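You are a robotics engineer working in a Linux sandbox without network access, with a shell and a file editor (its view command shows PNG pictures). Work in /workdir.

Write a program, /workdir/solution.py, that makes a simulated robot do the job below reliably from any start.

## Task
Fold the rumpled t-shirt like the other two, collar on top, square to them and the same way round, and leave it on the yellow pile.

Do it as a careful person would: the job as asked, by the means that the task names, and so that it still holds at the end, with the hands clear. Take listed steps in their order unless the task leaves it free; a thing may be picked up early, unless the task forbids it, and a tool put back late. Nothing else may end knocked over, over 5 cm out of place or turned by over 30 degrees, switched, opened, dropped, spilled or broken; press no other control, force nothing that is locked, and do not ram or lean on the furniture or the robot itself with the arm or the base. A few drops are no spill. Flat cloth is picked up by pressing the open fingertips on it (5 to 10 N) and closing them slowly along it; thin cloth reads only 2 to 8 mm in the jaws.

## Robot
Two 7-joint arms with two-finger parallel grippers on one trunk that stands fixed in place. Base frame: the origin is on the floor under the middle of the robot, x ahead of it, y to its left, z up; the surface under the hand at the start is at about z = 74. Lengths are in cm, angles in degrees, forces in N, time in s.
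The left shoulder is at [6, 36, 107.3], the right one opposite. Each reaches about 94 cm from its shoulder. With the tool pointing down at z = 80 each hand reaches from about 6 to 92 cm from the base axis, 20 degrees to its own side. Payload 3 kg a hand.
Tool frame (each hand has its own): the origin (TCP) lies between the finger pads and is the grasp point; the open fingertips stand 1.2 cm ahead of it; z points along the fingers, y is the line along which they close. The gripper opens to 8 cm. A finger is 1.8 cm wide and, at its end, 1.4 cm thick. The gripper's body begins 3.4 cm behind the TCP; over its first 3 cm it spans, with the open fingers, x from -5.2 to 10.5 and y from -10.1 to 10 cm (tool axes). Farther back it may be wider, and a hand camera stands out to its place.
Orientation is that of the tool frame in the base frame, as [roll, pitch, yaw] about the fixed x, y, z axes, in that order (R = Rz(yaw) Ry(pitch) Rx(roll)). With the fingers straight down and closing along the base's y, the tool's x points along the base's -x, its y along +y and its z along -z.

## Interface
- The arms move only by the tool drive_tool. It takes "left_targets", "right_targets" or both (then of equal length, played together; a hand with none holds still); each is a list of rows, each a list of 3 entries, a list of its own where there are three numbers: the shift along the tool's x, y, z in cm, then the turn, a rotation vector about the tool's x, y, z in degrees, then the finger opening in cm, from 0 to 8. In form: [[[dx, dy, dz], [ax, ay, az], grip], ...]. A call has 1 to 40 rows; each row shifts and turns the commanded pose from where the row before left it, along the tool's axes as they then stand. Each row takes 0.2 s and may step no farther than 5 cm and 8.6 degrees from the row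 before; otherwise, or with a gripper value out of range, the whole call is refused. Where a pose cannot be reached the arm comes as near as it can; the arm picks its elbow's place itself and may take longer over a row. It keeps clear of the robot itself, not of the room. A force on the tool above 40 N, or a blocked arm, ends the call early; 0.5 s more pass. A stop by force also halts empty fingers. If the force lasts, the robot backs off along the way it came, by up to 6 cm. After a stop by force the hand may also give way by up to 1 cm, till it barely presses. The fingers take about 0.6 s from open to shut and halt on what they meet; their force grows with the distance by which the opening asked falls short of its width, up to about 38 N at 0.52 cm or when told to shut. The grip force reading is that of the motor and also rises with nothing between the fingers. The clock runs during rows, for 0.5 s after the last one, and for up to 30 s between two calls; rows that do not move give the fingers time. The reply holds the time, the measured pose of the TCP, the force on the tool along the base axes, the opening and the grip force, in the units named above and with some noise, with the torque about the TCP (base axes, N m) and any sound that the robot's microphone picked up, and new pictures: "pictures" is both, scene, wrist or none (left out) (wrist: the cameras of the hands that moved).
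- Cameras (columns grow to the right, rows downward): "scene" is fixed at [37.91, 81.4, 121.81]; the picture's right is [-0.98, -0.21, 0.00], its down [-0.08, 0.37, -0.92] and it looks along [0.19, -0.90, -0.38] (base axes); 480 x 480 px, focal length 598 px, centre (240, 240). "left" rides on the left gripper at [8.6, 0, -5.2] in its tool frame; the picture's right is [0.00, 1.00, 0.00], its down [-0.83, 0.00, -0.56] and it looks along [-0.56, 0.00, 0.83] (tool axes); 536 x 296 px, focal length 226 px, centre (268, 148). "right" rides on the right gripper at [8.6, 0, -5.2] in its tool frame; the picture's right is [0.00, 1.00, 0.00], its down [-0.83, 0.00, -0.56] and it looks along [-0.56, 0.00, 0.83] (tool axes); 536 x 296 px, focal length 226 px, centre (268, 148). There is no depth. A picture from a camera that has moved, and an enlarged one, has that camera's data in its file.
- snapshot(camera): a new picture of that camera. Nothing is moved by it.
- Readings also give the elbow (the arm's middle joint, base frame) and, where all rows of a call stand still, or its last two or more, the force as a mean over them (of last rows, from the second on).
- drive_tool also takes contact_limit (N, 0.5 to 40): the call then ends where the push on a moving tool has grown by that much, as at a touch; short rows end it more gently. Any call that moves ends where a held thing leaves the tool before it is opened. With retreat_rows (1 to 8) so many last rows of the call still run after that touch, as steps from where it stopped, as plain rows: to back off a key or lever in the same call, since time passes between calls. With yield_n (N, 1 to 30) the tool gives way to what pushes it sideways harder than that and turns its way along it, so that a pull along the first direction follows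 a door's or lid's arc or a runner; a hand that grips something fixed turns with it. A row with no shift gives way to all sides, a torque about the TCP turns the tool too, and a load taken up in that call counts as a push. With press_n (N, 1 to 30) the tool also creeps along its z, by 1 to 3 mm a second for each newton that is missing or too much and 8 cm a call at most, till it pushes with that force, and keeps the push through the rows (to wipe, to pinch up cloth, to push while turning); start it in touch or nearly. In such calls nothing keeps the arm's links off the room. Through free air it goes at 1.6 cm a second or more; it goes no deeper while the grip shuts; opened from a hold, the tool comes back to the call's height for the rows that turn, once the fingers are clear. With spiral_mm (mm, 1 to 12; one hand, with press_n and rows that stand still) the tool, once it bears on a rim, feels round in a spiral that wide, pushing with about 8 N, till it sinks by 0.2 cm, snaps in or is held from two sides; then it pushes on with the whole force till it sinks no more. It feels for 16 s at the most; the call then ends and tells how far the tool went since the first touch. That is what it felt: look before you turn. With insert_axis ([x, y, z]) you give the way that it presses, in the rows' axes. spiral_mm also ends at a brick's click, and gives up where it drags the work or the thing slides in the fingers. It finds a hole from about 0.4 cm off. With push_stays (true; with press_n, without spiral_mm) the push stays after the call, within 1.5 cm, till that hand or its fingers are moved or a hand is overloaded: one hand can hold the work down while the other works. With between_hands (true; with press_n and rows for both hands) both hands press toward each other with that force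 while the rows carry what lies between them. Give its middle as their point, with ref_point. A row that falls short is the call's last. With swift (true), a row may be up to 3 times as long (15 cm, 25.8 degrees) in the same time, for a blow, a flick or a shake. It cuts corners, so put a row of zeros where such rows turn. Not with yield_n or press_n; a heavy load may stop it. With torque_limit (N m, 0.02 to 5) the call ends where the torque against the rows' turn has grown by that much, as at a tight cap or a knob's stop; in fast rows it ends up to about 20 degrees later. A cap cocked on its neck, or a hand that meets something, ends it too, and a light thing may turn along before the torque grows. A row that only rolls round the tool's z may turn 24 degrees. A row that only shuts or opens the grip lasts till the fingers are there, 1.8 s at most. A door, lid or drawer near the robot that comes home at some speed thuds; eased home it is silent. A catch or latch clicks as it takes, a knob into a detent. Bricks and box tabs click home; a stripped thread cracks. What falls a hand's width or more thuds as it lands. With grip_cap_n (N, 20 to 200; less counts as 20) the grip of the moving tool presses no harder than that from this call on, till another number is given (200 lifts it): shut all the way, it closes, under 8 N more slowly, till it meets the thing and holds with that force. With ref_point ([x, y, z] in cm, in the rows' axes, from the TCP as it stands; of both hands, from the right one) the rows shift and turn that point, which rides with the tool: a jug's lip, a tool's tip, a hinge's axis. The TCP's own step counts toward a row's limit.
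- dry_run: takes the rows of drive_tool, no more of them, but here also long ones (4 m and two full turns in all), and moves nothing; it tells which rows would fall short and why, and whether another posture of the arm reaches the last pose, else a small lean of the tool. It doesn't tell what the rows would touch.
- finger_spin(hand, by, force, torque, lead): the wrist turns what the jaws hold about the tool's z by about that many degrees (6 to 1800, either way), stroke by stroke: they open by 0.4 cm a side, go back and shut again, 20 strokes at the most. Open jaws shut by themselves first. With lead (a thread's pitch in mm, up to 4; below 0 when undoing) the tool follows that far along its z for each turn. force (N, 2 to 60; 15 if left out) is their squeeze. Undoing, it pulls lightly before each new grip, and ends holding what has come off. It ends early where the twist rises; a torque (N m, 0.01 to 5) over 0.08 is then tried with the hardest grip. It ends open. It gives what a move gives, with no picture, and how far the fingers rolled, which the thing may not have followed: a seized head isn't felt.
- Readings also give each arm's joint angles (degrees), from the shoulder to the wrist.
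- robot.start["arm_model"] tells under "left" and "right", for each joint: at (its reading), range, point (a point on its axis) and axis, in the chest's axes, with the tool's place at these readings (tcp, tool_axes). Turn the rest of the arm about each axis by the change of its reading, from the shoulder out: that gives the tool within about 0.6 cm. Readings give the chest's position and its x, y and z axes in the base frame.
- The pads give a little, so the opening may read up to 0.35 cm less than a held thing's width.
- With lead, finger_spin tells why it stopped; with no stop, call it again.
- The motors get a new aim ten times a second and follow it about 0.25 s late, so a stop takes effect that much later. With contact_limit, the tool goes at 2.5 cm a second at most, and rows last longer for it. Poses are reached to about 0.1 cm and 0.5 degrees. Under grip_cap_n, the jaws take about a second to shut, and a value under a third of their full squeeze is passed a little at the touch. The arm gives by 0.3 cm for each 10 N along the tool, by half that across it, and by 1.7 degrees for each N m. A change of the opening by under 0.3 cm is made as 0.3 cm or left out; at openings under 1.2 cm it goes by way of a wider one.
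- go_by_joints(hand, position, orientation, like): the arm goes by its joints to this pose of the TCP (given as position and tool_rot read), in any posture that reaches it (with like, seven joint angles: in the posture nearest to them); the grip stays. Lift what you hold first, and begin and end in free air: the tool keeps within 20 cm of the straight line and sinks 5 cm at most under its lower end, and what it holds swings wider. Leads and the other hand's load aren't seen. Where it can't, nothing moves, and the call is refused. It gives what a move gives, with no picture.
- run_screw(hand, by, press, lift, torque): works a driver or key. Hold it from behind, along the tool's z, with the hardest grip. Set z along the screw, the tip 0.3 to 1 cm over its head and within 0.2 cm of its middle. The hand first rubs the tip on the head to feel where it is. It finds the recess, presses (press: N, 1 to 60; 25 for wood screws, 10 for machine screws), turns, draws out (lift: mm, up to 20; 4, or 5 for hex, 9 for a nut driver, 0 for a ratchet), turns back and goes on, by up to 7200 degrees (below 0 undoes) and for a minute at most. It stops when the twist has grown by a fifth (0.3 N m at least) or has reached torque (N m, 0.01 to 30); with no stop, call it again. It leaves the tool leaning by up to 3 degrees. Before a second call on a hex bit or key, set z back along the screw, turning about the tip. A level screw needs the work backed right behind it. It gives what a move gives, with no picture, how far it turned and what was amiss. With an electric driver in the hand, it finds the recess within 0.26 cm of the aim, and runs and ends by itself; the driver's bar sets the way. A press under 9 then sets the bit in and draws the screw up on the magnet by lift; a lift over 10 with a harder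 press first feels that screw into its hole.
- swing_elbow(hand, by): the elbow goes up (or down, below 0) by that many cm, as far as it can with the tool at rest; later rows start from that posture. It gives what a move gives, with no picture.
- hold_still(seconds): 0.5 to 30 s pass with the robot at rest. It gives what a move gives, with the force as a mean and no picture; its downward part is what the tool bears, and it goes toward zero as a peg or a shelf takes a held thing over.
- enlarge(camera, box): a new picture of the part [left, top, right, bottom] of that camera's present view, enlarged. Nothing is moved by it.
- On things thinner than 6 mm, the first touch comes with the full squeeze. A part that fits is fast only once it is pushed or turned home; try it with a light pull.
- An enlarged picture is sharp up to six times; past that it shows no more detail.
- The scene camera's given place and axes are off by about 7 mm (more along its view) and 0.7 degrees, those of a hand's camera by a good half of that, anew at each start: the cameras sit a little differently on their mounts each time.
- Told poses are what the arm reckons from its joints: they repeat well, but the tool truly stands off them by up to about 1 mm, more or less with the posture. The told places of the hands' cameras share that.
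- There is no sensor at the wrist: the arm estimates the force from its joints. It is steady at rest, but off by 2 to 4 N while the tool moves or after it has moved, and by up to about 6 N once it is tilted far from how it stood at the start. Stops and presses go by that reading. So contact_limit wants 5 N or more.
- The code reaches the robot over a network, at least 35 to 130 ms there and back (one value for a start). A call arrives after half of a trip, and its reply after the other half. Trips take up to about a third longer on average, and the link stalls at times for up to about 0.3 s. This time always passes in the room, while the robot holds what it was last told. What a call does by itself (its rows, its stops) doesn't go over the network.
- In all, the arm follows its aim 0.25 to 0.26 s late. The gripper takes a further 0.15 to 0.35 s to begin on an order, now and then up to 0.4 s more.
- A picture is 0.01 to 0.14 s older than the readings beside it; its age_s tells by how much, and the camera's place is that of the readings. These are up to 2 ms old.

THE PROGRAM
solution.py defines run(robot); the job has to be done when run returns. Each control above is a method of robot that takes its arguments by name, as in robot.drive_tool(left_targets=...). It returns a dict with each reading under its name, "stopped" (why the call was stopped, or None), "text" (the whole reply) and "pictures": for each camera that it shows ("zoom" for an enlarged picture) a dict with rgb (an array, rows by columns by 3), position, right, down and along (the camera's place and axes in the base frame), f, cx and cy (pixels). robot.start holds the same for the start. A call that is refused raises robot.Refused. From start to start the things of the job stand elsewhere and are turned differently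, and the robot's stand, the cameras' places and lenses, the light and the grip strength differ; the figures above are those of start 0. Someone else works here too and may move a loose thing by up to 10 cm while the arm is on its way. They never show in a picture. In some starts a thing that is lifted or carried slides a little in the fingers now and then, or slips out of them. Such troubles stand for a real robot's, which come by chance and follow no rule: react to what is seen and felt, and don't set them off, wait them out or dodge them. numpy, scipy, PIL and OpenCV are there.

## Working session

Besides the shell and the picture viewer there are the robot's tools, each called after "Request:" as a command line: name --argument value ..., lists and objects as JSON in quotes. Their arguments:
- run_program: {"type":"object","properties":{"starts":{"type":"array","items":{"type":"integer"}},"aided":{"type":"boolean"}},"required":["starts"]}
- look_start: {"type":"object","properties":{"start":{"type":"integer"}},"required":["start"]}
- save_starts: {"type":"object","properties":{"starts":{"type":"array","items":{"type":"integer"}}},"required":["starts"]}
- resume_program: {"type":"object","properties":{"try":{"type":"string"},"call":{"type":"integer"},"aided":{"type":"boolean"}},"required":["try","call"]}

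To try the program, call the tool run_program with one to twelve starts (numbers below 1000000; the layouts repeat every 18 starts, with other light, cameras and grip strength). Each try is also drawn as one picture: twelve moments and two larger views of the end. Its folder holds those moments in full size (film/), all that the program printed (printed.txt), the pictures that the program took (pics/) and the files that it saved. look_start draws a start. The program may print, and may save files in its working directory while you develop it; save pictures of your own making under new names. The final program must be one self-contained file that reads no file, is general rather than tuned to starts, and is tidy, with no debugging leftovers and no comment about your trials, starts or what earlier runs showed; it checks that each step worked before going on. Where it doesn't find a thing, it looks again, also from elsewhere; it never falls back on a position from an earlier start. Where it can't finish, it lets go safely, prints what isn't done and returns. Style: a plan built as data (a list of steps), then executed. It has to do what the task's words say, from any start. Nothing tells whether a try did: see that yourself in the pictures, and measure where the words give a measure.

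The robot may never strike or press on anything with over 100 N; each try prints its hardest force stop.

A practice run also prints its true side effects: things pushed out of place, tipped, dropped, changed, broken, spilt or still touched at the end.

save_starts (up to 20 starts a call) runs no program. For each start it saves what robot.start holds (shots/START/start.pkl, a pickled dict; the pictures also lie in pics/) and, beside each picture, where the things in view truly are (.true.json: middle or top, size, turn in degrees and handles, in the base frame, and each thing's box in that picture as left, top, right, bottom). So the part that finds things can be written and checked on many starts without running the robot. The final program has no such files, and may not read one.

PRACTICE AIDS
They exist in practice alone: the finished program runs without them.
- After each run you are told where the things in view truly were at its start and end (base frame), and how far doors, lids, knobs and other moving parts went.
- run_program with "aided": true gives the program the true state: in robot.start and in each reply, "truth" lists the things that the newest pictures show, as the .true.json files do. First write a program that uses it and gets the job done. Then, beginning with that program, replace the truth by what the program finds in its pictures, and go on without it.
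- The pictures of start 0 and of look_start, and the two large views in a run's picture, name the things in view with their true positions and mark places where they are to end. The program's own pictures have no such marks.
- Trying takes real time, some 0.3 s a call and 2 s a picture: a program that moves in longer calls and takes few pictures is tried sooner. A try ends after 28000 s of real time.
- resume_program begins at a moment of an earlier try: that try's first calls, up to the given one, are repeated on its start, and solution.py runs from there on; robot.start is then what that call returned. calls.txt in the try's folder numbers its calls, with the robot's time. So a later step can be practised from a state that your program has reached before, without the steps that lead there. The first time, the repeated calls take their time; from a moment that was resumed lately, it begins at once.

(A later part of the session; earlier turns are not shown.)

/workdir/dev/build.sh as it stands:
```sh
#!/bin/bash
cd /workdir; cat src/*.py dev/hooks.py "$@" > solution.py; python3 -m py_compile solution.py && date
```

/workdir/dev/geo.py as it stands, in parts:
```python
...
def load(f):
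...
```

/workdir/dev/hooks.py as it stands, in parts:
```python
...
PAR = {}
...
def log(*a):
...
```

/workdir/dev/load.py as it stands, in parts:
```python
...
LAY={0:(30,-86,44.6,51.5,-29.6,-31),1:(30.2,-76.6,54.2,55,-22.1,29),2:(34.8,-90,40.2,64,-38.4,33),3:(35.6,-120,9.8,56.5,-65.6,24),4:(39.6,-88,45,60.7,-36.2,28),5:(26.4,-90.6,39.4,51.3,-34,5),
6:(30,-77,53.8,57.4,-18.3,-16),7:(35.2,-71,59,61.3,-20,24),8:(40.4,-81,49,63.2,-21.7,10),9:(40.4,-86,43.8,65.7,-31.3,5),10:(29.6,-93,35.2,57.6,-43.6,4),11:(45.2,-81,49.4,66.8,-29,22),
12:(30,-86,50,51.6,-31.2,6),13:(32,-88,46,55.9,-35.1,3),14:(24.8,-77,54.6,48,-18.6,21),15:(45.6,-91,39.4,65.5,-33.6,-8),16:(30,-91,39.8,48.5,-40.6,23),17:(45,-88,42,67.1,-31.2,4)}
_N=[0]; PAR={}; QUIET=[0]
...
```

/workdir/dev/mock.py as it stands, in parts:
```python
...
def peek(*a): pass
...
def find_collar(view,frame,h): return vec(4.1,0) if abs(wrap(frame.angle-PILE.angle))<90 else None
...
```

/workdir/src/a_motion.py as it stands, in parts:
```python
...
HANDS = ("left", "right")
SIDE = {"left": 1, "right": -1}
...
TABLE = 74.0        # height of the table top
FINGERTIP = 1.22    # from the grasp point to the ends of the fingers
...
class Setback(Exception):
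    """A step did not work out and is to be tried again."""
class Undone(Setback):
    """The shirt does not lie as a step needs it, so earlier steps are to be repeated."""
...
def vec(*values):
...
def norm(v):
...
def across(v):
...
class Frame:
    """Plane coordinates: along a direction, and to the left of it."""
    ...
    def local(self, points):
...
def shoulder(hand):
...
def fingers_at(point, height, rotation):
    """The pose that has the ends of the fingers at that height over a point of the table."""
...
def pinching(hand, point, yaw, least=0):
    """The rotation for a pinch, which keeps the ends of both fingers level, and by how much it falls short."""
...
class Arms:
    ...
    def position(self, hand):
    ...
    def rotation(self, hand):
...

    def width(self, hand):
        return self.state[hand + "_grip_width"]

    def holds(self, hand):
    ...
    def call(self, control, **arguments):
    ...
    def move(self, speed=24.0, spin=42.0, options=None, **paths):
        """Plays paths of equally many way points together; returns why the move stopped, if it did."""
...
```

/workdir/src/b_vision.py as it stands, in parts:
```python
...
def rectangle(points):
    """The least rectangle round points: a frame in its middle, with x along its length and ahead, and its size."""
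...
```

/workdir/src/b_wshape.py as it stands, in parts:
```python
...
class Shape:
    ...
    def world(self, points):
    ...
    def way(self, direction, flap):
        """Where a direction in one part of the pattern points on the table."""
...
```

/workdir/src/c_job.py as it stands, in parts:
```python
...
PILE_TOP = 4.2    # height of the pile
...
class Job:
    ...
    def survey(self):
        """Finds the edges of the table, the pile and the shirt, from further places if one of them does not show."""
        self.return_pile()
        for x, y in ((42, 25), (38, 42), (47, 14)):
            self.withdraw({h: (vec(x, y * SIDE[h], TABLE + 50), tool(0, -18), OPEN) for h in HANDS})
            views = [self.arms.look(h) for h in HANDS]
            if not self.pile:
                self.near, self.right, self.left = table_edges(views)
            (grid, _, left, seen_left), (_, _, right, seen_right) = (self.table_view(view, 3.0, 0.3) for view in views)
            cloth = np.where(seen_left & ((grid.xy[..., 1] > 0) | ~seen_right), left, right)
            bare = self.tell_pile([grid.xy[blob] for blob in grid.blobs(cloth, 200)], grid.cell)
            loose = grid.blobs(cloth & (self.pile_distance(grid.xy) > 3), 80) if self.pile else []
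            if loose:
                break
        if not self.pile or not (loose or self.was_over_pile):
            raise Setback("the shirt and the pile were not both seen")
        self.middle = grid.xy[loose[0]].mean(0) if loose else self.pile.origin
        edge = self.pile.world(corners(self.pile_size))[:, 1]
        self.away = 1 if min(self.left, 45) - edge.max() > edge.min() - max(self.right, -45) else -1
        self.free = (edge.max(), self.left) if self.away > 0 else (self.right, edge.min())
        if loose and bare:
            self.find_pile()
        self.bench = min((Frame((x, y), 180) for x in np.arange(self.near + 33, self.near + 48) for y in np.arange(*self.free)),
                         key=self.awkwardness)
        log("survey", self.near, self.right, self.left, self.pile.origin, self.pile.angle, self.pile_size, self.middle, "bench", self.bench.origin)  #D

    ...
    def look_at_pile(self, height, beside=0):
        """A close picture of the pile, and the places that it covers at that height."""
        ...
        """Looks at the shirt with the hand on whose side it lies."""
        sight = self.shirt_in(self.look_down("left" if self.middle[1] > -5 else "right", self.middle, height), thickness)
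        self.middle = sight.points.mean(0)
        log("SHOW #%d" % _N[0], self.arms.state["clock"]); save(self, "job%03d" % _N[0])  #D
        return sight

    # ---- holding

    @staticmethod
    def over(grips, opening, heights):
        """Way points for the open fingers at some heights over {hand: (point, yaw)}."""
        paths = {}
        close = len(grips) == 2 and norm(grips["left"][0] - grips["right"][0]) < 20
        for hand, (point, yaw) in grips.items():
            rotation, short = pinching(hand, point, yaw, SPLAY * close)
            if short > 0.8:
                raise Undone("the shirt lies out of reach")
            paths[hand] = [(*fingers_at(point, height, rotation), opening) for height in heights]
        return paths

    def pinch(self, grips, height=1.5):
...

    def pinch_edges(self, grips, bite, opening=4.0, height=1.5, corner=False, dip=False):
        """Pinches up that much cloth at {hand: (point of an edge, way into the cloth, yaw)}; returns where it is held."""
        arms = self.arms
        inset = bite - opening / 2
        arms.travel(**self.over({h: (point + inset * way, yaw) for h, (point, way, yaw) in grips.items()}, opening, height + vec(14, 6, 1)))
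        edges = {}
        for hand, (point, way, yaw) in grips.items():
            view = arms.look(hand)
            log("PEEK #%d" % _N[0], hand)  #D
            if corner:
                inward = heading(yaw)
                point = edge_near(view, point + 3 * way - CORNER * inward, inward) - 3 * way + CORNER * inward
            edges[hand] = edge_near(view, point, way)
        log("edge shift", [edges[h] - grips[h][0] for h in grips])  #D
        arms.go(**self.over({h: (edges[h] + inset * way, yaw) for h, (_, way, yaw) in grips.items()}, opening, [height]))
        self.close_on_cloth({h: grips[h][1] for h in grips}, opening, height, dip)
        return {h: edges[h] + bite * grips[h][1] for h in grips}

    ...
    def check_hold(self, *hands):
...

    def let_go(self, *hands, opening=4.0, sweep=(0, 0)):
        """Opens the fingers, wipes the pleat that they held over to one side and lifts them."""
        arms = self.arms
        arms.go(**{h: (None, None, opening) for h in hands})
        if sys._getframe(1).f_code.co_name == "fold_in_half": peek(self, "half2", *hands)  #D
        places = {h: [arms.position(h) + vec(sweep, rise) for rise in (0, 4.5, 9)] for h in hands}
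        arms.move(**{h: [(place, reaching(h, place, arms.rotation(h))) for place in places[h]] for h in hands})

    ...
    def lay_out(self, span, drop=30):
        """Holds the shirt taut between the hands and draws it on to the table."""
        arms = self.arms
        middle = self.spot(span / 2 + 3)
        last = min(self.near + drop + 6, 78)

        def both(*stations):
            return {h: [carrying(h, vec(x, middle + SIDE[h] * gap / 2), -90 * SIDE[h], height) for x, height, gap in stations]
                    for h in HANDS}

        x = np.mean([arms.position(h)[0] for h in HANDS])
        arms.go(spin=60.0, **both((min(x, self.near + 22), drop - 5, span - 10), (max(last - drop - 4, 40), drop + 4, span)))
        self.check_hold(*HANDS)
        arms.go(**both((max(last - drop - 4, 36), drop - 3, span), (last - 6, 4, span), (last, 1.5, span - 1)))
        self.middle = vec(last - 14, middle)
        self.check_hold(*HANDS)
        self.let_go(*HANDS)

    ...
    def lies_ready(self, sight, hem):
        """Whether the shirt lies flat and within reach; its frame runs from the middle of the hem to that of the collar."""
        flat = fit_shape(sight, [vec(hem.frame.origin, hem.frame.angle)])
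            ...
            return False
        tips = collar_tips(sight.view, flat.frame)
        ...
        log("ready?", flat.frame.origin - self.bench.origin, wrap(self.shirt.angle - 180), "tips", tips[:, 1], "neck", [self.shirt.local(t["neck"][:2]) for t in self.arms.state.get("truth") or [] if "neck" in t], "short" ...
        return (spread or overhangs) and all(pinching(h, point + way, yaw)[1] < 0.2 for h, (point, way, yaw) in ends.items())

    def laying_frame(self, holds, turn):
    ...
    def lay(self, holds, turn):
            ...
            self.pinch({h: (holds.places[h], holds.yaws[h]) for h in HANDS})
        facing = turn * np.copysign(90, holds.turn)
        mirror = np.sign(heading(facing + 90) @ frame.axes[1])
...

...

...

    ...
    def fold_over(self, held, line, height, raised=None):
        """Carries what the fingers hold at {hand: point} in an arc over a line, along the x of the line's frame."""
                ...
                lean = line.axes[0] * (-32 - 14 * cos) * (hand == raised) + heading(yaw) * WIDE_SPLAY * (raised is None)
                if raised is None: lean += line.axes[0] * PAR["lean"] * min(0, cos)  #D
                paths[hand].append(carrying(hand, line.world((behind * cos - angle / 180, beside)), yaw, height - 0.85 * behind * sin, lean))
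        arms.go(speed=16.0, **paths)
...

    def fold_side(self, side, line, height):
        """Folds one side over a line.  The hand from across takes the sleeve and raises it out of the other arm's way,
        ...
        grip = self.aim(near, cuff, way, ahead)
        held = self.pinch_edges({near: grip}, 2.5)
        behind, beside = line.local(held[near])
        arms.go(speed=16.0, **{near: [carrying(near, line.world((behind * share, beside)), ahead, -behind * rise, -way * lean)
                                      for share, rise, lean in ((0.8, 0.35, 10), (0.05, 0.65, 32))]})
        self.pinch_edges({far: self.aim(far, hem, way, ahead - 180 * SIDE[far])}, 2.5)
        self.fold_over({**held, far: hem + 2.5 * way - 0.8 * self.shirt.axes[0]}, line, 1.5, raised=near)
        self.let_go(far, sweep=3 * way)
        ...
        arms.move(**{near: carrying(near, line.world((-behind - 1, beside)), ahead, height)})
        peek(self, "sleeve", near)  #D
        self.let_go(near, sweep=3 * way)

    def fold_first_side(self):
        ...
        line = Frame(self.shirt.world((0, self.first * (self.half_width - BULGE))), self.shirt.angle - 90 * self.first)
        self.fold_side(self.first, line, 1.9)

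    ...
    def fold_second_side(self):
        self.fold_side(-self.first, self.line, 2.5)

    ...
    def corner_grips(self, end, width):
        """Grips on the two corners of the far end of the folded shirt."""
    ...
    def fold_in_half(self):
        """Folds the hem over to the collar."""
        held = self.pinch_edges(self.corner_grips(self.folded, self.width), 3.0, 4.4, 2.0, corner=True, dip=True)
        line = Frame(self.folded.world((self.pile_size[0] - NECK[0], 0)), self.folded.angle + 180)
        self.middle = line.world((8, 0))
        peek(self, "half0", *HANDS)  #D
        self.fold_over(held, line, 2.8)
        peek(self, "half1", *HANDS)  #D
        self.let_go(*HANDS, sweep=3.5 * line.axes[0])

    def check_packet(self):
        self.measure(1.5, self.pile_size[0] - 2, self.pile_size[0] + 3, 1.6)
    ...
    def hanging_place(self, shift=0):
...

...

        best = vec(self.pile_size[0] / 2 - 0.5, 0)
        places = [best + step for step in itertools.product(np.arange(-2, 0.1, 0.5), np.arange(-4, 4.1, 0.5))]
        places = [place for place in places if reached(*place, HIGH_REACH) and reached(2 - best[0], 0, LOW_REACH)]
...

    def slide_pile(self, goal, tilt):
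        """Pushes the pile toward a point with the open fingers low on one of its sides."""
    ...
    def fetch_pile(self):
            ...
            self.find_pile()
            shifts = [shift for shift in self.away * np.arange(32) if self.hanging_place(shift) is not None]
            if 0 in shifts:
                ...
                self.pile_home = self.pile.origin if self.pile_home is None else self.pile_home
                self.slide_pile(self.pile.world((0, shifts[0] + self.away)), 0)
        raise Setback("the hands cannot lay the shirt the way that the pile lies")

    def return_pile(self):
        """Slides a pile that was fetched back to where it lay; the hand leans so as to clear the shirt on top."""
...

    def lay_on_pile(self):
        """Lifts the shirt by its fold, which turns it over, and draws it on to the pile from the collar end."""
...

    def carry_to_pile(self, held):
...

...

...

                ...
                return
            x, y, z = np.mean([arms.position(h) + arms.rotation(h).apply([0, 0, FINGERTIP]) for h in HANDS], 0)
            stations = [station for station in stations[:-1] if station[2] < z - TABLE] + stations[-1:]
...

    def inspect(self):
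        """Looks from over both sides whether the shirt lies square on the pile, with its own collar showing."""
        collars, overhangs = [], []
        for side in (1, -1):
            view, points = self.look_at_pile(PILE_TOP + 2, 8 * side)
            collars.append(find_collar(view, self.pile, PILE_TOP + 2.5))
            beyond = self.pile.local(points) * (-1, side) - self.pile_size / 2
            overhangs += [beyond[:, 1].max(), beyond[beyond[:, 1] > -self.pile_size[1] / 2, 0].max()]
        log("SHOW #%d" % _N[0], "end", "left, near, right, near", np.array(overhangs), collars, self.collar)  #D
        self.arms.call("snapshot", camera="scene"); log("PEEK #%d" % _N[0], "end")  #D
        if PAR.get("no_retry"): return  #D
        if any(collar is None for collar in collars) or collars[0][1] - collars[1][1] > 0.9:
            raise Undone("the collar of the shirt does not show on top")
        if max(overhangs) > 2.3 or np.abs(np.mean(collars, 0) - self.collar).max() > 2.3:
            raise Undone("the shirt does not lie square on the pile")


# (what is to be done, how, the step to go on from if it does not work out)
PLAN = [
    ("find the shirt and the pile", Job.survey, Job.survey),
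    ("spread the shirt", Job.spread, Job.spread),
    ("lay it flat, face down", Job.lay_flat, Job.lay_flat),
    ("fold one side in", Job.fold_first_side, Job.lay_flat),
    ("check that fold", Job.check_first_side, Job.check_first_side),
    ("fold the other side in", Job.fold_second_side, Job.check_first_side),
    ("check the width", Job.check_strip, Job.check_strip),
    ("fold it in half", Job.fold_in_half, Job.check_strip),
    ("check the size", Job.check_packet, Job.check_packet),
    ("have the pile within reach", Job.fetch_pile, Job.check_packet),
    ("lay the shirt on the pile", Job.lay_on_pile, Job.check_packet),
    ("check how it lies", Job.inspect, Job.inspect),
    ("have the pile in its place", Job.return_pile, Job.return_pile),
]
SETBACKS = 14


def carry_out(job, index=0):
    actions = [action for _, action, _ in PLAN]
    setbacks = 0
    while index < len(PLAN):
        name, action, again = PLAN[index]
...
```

View /workdir/view/m.png

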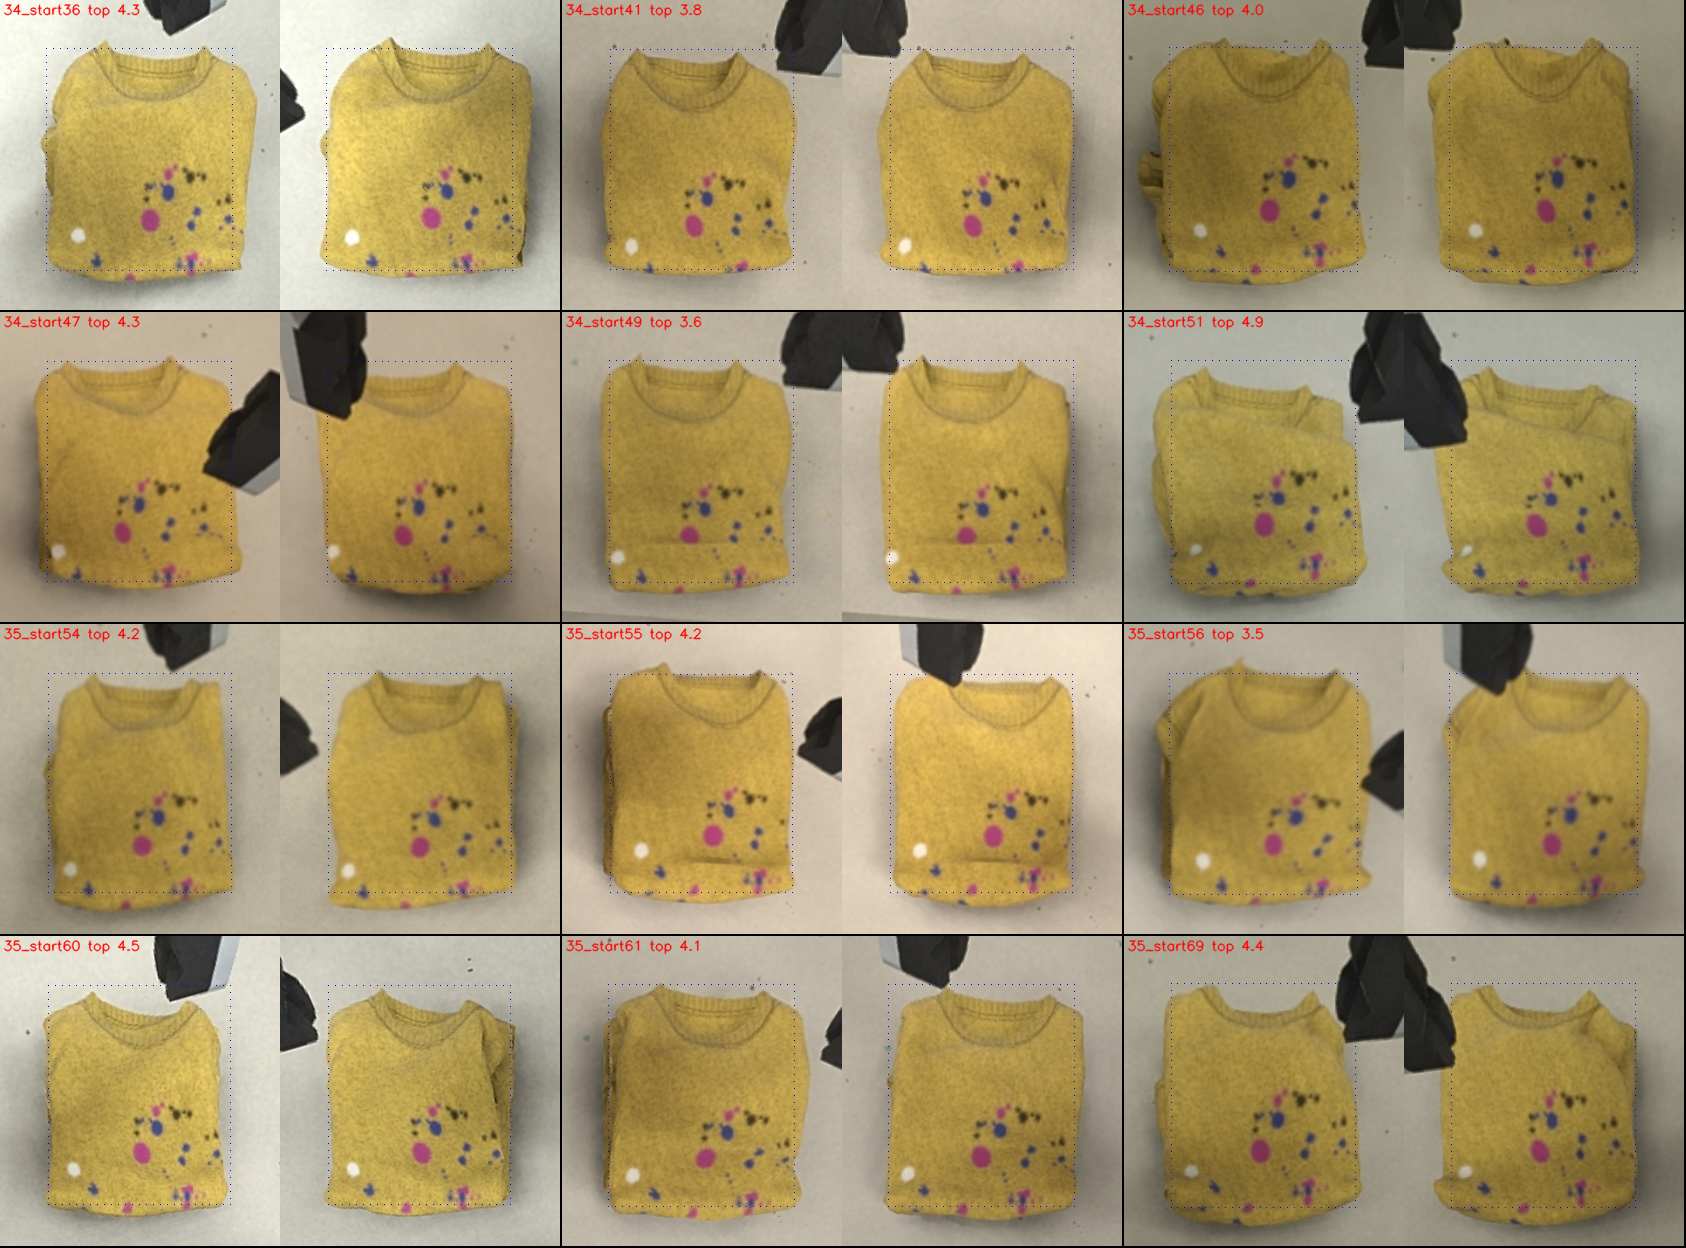

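```bash
cd /workdir && python3 - <<'E'
exec(open('/workdir/dev/load.py').read()); QUIET[0]=1
for l,(near,r,lf,x,y,a) in LAY.items():
    pile=Frame((x,y),a); half=11.05; W=18
    def far(al,be): return max(norm(pile.world((al,be+SIDE[h]*W*.42))-shoulder(h)[:2]) for h in HANDS)
    need=lambda d: next((s for s in np.arange(0,40,.5) if far(half-.5-d,s)<92),None)
    low=next((s for s in np.arange(0,40,.5) if far(2.5-half,s)<86),None)
    print(l,'%.1f'%far(half-.5,0),'sideways needed for deficit 0/.5/1/2:',need(0),need(.5),need(1),need(2),'low',low)
E
grep -A12 'STEP have the pile within' runs/03[24]_start3*/log.txt | cut -c1-220 | head -60
```

```text
0 87.1 sideways needed for deficit 0/.5/1/2: 0.0 0.0 0.0 0.0 low 0.0
1 71.6 sideways needed for deficit 0/.5/1/2: 0.0 0.0 0.0 0.0 low 0.0
2 88.4 sideways needed for deficit 0/.5/1/2: 0.0 0.0 0.0 0.0 low 0.5
3 106.9 sideways needed for deficit 0/.5/1/2: 15.5 15.5 15.0 15.0 low 20.0
4 85.6 sideways needed for deficit 0/.5/1/2: 0.0 0.0 0.0 0.0 low 0.0
5 82.6 sideways needed for deficit 0/.5/1/2: 0.0 0.0 0.0 0.0 low 0.0
6 80.9 sideways needed for deficit 0/.5/1/2: 0.0 0.0 0.0 0.0 low 0.0
7 76.4 sideways needed for deficit 0/.5/1/2: 0.0 0.0 0.0 0.0 low 0.0
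8 82.1 sideways needed for deficit 0/.5/1/2: 0.0 0.0 0.0 0.0 low 0.0
9 91.1 sideways needed for deficit 0/.5/1/2: 0.0 0.0 0.0 0.0 low 0.0
10 94.2 sideways needed for deficit 0/.5/1/2: 3.0 2.5 2.5 1.5 low 0.0
11 86.7 sideways needed for deficit 0/.5/1/2: 0.0 0.0 0.0 0.0 low 0.0
12 80.6 sideways needed for deficit 0/.5/1/2: 0.0 0.0 0.0 0.0 low 0.0
13 87.0 sideways needed for deficit 0/.5/1/2: 0.0 0.0 0.0 0.0 low 0.0
14 65.8 sideways needed for deficit 0/.5/1/2: 0.0 0.0 0.0 0.0 low 0.0
15 95.3 sideways needed for deficit 0/.5/1/2: 6.5 5.5 5.0 3.0 low 0.0
16 82.0 sideways needed for deficit 0/.5/1/2: 0.0 0.0 0.0 0.0 low 0.0
17 92.3 sideways needed for deficit 0/.5/1/2: 0.5 0.0 0.0 0.0 low 0.0
runs/034_start36/log.txt:STEP have the pile within reach #124 212.50
runs/034_start36/log.txt-   TRUE #126 [[36.1, 14.3, 75.2], [38.6, 6.8, 75.3], [41.9, 11.3, 75.4], [42.4, 8.5, 76.1]] neck [34.4, 9.2, 74.2] open 0.29 top 78.00
runs/034_start36/log.txt-PILE #126
runs/034_start36/log.txt-collar 0.9999315 [4.6 0.2]
runs/034_start36/log.txt-pile [ 51.4 -29.9] -30.82 [22.2 18.6] [4.6 0.2]
runs/034_start36/log.txt-STEP lay the shirt on the pile #126 215.50
runs/034_start36/log.txt-   TRUE #128 [[36.1, 14.3, 75.2], [38.6, 6.8, 75.3], [41.9, 11.3, 75.4], [42.4, 8.5, 76.1]] neck [34.4, 9.2, 74.2] open 0.29 top 78.00
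runs/034_start36/log.txt-PEEK #128 left
runs/034_start36/log.txt-   TRUE #129 [[36.1, 14.3, 75.2], [38.6, 6.8, 75.3], [41.9, 11.3, 75.4], [42.4, 8.5, 76.1]] neck [34.4, 9.2, 74.2] open 0.29 top 78.00
runs/034_start36/log.txt-PEEK #129 right
runs/034_start36/log.txt-edge shift [array([-0.3,  0.6]), array([ 0.8, -0.1])]
runs/034_start36/log.txt-   touch #132 t 223.30 l [53.99, 19.03, 76.29] Fz3.5 w4.59 g0.0 r [56.11, 3.36, 76.32] Fz4.9 w4.56 g0.6
runs/034_start36/log.txt-   hold #133 t 225.90 l [51.78, 18.86, 77.46] Fz0.8 w0.75 g17.4 r [53.88, 3.1, 77.46] Fz-0.4 w0.75 g16.3
```

```bash
cd /workdir && cp -r src old/src_v6 && python3 - <<'E'
s=open('src/c_job.py').read()
def rep(a,b,n=1):
    global s
    assert s.count(a)==n,(a,s.count(a))
    s=s.replace(a,b)
rep('''        self.return_pile()
        for x, y in''','''        if self.pile_is_away():
            self.slide_pile(self.pile_home, 30)
        for x, y in''')
rep('facing = turn * np.copysign(90, holds.turn)','facing = -90 * self.away * turn')
rep('''                if raised is None: lean += line.axes[0] * PAR["lean"] * min(0, cos)  #D
''','')
rep('def fold_side(self, side, line, height):','def fold_side(self, side, line, height, slack):')
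rep('''        held = self.pinch_edges({near: grip}, 2.5)
        behind, beside = line.local(held[near])
''','''        held = self.pinch_edges({near: grip}, 2.5)[near] + slack * way
        behind, beside = line.local(held)
''')
rep('self.fold_over({**held, far: hem + 2.5 * way - 0.8 * self.shirt.axes[0]}, line, 1.5, raised=near)','self.fold_over({near: held, far: hem + 2.5 * way}, line, 1.5, raised=near)')
rep('''        peek(self, "sleeve", near)  #D
''','')
rep('self.fold_side(self.first, line, 1.9)','self.fold_side(self.first, line, 1.9, 1.2)')
rep('self.fold_side(-self.first, self.line, 2.5)','self.fold_side(-self.first, self.line, 2.5, 0.2)')
rep('''        return (spread or overhangs) and all(pinching(h, point + way, yaw)[1] < 0.2 for h, (point, way, yaw) in ends.items())
''','''        return (spread or overhangs) and self.shortfall(ends) < 0.2
''')
rep('''    def pinch_edges(self''','''    @staticmethod
    def shortfall(grips):
        return max(pinching(hand, point + way, yaw)[1] for hand, (point, way, yaw) in grips.items())

    def pinch_edges(self''')
rep('''        held = self.pinch_edges(self.corner_grips(self.folded, self.width), 3.0, 4.4, 2.0, corner=True, dip=True)
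''','''        grips = self.corner_grips(self.folded, self.width)
        held = self.pinch_edges(grips, 3.0 + np.clip(self.shortfall(grips), 0, 1.1), 4.4, 2.0, corner=True, dip=True)
''')
rep('''        peek(self, "half0", *HANDS)  #D
        self.fold_over(held, line, 2.8)
        peek(self, "half1", *HANDS)  #D
        self.let_go(*HANDS, sweep=3.5 * line.axes[0])
''','''        self.fold_over(held, line, 2.8)
        self.trail(line.axes[0], PAR["lean"])
        peek(self, "half1", "left")  #D
        self.let_go(*HANDS, sweep=3.5 * line.axes[0])
''')
rep('peek(self, "half2", *hands)','peek(self, "half2", "left")')
rep('''    def let_go(self''','''    def trail(self, way, angle):
        """Leans the hands ahead of their fingers, as far as they can, so that a held edge falls that way."""
        arms, turn, poses = self.arms, Rotation.from_rotvec(vec(across(way), 0) * angle, degrees=True), {}
        for hand in HANDS:
            x, y, z = arms.fingertips(hand)
            poses[hand] = fingers_at((x, y), z - TABLE, turn * arms.rotation(hand))
        arms.move(**poses)

    def let_go(self''')
rep("np.mean([arms.position(h) + arms.rotation(h).apply([0, 0, FINGERTIP]) for h in HANDS], 0)","np.mean([arms.fingertips(h) for h in HANDS], 0)")
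rep('itertools.product(np.arange(-2, 0.1, 0.5), np.arange(-4, 4.1, 0.5))','itertools.product((0, -0.5), np.arange(-3, 3.1, 0.5))')
rep('self.away * np.arange(32) if','self.away * np.arange(0, 32, 0.5) if')
rep('shifts[0] + self.away)), 0)','shifts[0] + 0.7 * self.away)), 0)')
a=s.index('    def return_pile'); b=s.index('    def lay_on_pile')
s=s[:a]+'''    def pile_is_away(self):
        return self.pile_home is not None and norm(self.pile.origin - self.pile_home) > 3.9

    def return_pile(self):
        """Slides a pile that was fetched back to where it lay; the hand leans so as to clear the shirt on top."""
        if not self.pile_is_away():
            return
        self.slide_pile(self.pile_home, 30)
        frame, size = rectangle(self.look_at_pile(PILE_TOP + 2)[1])
        log("SHOW #%d" % _N[0], "returned", frame.origin - self.pile_home, size - self.pile_size, frame.angle - self.pile.angle)  #D
        if (size - self.pile_size).max() > 3.5:
            raise Undone("the shirt has slipped on the pile")
        self.pile.origin = frame.origin
        if self.pile_is_away():
            raise Setback("the pile is not back in its place")

'''+s[b:]
rep('''        self.check_hold(*HANDS)
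        self.let_go(*HANDS, opening=4.6''','''        self.check_hold(*HANDS)
        self.trail(-self.pile.axes[0], PAR["lean2"])
        self.let_go(*HANDS, opening=4.6''')
a=s.index('    def inspect'); 
s=s[:a]+'''    def inspect(self):
        """Looks from over both sides whether the shirt lies square on the pile, with its own collar showing."""
        collars, faults = [], []
        for side in (1, -1):
            view, points = self.look_at_pile(PILE_TOP + 2, 8 * side)
            collars.append(find_collar(view, self.pile, PILE_TOP + 2.5))
            u, v = (self.pile.local(points) * (1, side)).T
            flank = np.array([v[np.abs(u - a) < 0.5].max(initial=0) for a in np.arange(-10, 11)]) - self.pile_size[1] / 2
            gap_across = np.median(flank) + self.pile_size[1] - self.width
            faults += [flank.max() - 2.2, np.ptp(np.percentile(flank, [50, 100])) - 1.3, gap_across - 2.2,
                       -u[v > 0].min() - self.pile_size[0] / 2 - 2.3]
        log("SHOW #%d" % _N[0], "end", "faults", np.array(faults), collars, self.collar)  #D
        self.arms.call("snapshot", camera="scene"); log("PEEK #%d" % _N[0], "end")  #D
        if PAR.pop("reject", 0): PAR["until"] = self.arms.state["clock"] + 30; raise Undone("test")  #D
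        if any(collar is None for collar in collars) or collars[0][1] - collars[1][1] > 0.9:
            raise Undone("the collar of the shirt does not show on top")
        if max(faults) > 0 or np.any(np.abs(np.mean(collars, 0) - self.collar) > (1.7, 1.9)):
            raise Undone("the shirt does not lie square on the pile")


# (what is to be done, how, the step to go on from if it does not work out)
PLAN = [
    ("find the shirt and the pile", Job.survey, Job.survey),
    ("spread the shirt", Job.spread, Job.survey),
    ("lay it flat, face down", Job.lay_flat, Job.lay_flat),
    ("fold one side in", Job.fold_first_side, Job.lay_flat),
    ("check that fold", Job.check_first_side, Job.check_first_side),
    ("fold the other side in", Job.fold_second_side, Job.check_first_side),
    ("check the width", Job.check_strip, Job.check_strip),
    ("fold it in half", Job.fold_in_half, Job.check_strip),
    ("check the size", Job.check_packet, Job.check_packet),
    ("have the pile within reach", Job.fetch_pile, Job.check_packet),
    ("lay the shirt on the pile", Job.lay_on_pile, Job.check_packet),
    ("check how it lies", Job.inspect, Job.inspect),
    ("have the pile in its place", Job.return_pile, Job.return_pile),
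]
SETBACKS = 20     # the job is given up after so many setbacks
PATIENCE = 1500   # or at a setback later than this many seconds


def attempt(job, action):
    """Runs a step and returns what went wrong, if anything did."""
    try:
        action(job)
    except Setback as setback:
        return setback
    except (ValueError, IndexError):
        log(traceback.format_exc())  #D
        return Undone("a picture did not show the shape that was looked for")
    return None


def run(robot):
    job, actions = Job(robot), [action for _, action, _ in PLAN]
    index = setbacks = 0
    while index < len(PLAN):
        name, action, again = PLAN[index]
        log("STEP", name, "#%d" % _N[0], job.arms.state["clock"])  #D
        if job.arms.state["clock"] > PAR["until"] + 130 * (index >= 3): return print("time")  #D
        setback = attempt(job, action)
        if not setback:
            index += 1
            continue
        print(f"Could not {name}: {setback}.")
        log("SETBACK", "#%d" % _N[0], repr(setback))  #D
        attempt(job, Job.put_down)
        setbacks += 1
        if setbacks > SETBACKS or job.arms.state["clock"] > PATIENCE:
            attempt(job, Job.return_pile)
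            print(f"Not done: {'; '.join(step[0] for step in PLAN[index:])}.")
            return
        index = 0 if isinstance(setback, Undone) else actions.index(again)
    print("The shirt lies folded on the pile.")
'''
open('src/c_job.py','w').write(s)
s=open('src/a_motion.py').read()
rep('''    def width(self, hand):''','''    def fingertips(self, hand):
        return self.position(hand) + self.rotation(hand).apply([0, 0, FINGERTIP])

    def width(self, hand):''')
open('src/a_motion.py','w').write(s)
E
cat > dev/e20.py <<'E'

_run = run
def run(robot):
    global SETBACKS
    SETBACKS = 8
    h = int(abs(robot.start["left_position"][1] * 100 + robot.start["right_position"][0] * 100))
    PAR.update(until=420, lean=(20, 30)[h % 2], lean2=(0, 20)[h // 2 % 2], reject=h // 4 % 3 == 0)
    log("PAR", PAR)
    try:
        _run(robot)
    except Exception:
        log(traceback.format_exc())
E
cat dev/mock.py | head -120
```

```text
# offline smoke test: ideal kinematics, painted scene.  usage: mock.py LAYOUT [parity]
exec(open('/workdir/dev/load.py').read())
def note(*a): pass
def peek(*a): pass
def save(*a): pass
PAR.update(until=999,lean=int(os.environ.get("LEAN",0)),steep=int(os.environ.get("STEEP",0)))
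L=LAY[int(sys.argv[1])]; parity=len(sys.argv)<3; QUIET[0]=int(os.environ.get('Q',0))
SC={}
def disc(c,r): return np.array([c+r*heading(a)*(1+.15*np.sin(a/20)) for a in range(0,360,15)])
def rect(f,u0,u1,w): return f.world([[u0,w],[u1,w],[u1,-w],[u0,-w]])
PILE=Frame(L[3:5],L[5]); SC['polys']=[disc(vec(L[0]+22,L[4]+38),11)]; SC['spots']=[]; SC['top']=[]
class Robot:
    class Refused(Exception): pass
    def __init__(s):
        s.p={'left':vec(59,31,107),'right':vec(61,-21,110)}; s.r={h:tool() for h in HANDS}; s.w={h:8. for h in HANDS}; s.t=0; s.start=s.reply(); s.worst=0
    def reply(s,stopped=None,pics={}):
        d={'clock':s.t,'stopped':stopped,'text':'','pictures':pics}
        for h in HANDS: d.update({h+'_position':list(s.p[h]),h+'_tool_rot':list(s.r[h].as_euler('xyz',degrees=True)),h+'_grip_width':max(s.w[h],.3),h+'_finger_force':30,h+'_force':[0,0,0],h+'_joint angles':[0]*7})
        return d
    def drive_tool(s,left_targets=None,right_targets=None,swift=False,contact_limit=None,**k):
        T={h:t for h,t in zip(HANDS,(left_targets,right_targets)) if t}; s.t+=.5; over={}
        for i in range(len(next(iter(T.values())))):
            s.t+=.2
            for h in T:
                sh,tu,g=T[h][i]; m=3 if swift else 1
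                assert norm(sh)<=5*m and norm(tu)<=8.6*m and 0<=g<=8,(sh,tu,g)
                s.p[h]=s.p[h]+s.r[h].apply(sh); s.r[h]=s.r[h]*Rotation.from_rotvec(tu,degrees=True); s.w[h]=g
                st=stretch(h,s.p[h],s.r[h]); yw=abs(yaw_of(h,s.p[h],s.r[h])-easy_yaw(h,s.p[h]))
                if st>72 or yw>160: over[h]=max(over.get(h,(0,)),(round(st,1),round(yw),tuple(s.p[h].round())))
                top=s.p[h]-s.r[h].apply([0,0,29])
                if top[2]>134 and top[0]>L[0]+38: over['shelf']=top
                if contact_limit==5 and s.p[h][2]<TABLE+1.7: s.p[h][2]=TABLE+1.7; return s.reply('touch')
            if norm(s.p['left']-s.p['right'])<12: over['near']=norm(s.p['left']-s.p['right'])
        if over: print('   OVER',[f.name for f in traceback.extract_stack()[3:-1]],over)
        return s.reply()
    def hold_still(s,seconds): s.t+=seconds; return s.reply()
    def snapshot(s,camera):
        if camera=='scene': return s.reply()
        r=s.r[camera]; pic=dict(position=s.p[camera]+r.apply([8.6,0,-5.2]),right=r.apply([0,1,0]),down=r.apply([-.83,0,-.56]),along=r.apply([-.56,0,.83]),f=226,cx=268,cy=148,rgb=np.zeros((296,536,3)))
        v=View(pic); rays=np.dstack([(np.stack(np.meshgrid(np.arange(536),np.arange(296)),-1)-v.centre)/v.focal,np.ones((296,536))])@v.axes; G=Grid((-20,-150),(140,120),.15)
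        def at(z): return v.origin[:2]+rays[...,:2]*((z-v.origin[2])/np.minimum(rays[...,2:],-1e-3))
        q=at(TABLE); im=np.where(((q[...,0]>L[0])&(q[...,1]>L[1])&(q[...,1]<L[2]))[...,None],200.,90.)*np.ones(3)
        for z,polys,col in ((.5,SC['polys'],(220,180,60)),(.5,SC['spots'],(230,230,230)),(2,[rect(PILE,-10.9,10.9,9.1)],(220,180,60)),(3.2,[rect(PILE,-10.9,10.9,9.1)],(220,180,60)),(6.5,SC['top'],(220,180,60))):
            if polys: a=G.sample(np.any([G.fill(p) for p in polys],0).astype(np.float32),at(TABLE+z))[...,None]; im=im*(1-a)+a*np.array(col)
        pic['rgb']=im.astype(np.uint8); return s.reply(pics={camera:pic})
import traceback
def wrapm(name,before=None,after=None):
    f=getattr(Job,name)
    def g(self,*a,**k):
        if before: before(self,*a,**k)
        r=f(self,*a,**k)
        if after: after(self,*a,**k)
        return r
    setattr(Job,name,g)
    for i,s in enumerate(PLAN): PLAN[i]=tuple(g if x is f else x for x in s)
def hanging_length(*a): return 49.
def put(shape,face):
    SC['shape']=shape; SC['face']=face
    G=Grid((0,-100),(110,90),.2); SC['polys']=[G.outline(shape.layers(G.xy).max(0)>0)]
    SC['spots']=[disc(shape.frame.world(p),1) for p in ((22,2),(18,-3),(25,-4))] if face else []
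def low(j,holder,margin): SC['polys']=[disc(vec(max(j.near+13,46),j.spot(17)+4*SIDE[holder]),7)]
def diag(j,*a):
    put(Shape(vec(min(j.near+36,78)-10.7,j.middle[1]-14,45.6,46,4.6)),False); SC['face0']=not parity
def laid(j,holds,turn):
    f=j.laying_frame(holds,turn); up=holds.up; ang=f.angle-bearing(up); face=SC.pop('face0',SC['face'])
    right=(holds.sideways[1]>0)==face     # left hand on the wearer's right
    mirror=np.sign(heading(turn*np.copysign(90,holds.turn)+90)@f.axes[1])
    if up[0]: face=(right==(mirror>0))==(up[0]>0); o=f.world((0,0)) if up[0]>0 else f.world((42.3,0))
    else: ang=f.angle+90*holds.sideways[0]; o=f.world((25.4,0))
    put(Shape(vec(o,ang)),face)
def fold1(j): put(Shape(vec(SC['shape'].frame.origin,SC['shape'].frame.angle,180*(j.first>0),-9.1)),False)
def fold2(j): SC['polys']=[rect(SC['shape'].frame,0,42,9.1)]
def half(j): SC['polys']=[rect(SC['shape'].frame,20.5,42.7,9.1)]
def onpile(j): SC['polys']=[]; SC['top']=[rect(PILE,-11,11,9.1)]
wrapm('take_lowest_point',low); wrapm('lay_out',None,diag); wrapm('lay',None,laid); wrapm('fold_first_side',None,fold1); wrapm('fold_second_side',None,fold2); wrapm('fold_in_half',None,half); wrapm('lay_on_pile',None,onpile)
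def slid(j,goal,tilt):
    PILE.origin=vec(goal)
    if SC['top']: onpile(j)
wrapm('slide_pile',None,slid)
def find_collar(view,frame,h): return vec(4.1,0) if abs(wrap(frame.angle-PILE.angle))<90 else None
def collar_tips(view,frame): return np.array([[42,4.6],[42,-4.6]])
SETBACKS=1
R=Robot(); carry_out(Job(R)); print('sim time %.0f'%R.t)
```

```bash
cd /workdir && python3 - <<'E'
s=open('dev/mock.py').read()
s=s.replace('PAR.update(until=999,lean=int(os.environ.get("LEAN",0)),steep=int(os.environ.get("STEEP",0)))','PAR.update(until=999,lean=30,lean2=20)')
s=s.replace('turn*np.copysign(90,holds.turn)','-90*j.away*turn').replace('carry_out(Job(R))','run(R)')
open('dev/mock.py','w').write(s)
E
(for l in 0 3 10 15; do echo "== $l"; Q=1 python3 dev/mock.py $l 2>&1 | cut -c1-200; done) > /tmp/a.txt & (for l in 4 11 6; do echo "== $l p"; Q=1 python3 dev/mock.py $l 1 2>&1 | cut -c1-200; done) > /tmp/b.txt; wait; cat /tmp/a.txt /tmp/b.txt
```

```text
== 0
The shirt lies folded on the pile.
sim time 192
== 3
The shirt lies folded on the pile.
sim time 189
== 10
The shirt lies folded on the pile.
sim time 191
== 15
The shirt lies folded on the pile.
sim time 217
== 4 p
The shirt lies folded on the pile.
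sim time 171
== 11 p
The shirt lies folded on the pile.
sim time 171
== 6 p
The shirt lies folded on the pile.
sim time 206
```

```bash
cd /workdir && dev/build.sh dev/e20.py
```

```text
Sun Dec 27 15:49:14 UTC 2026
```

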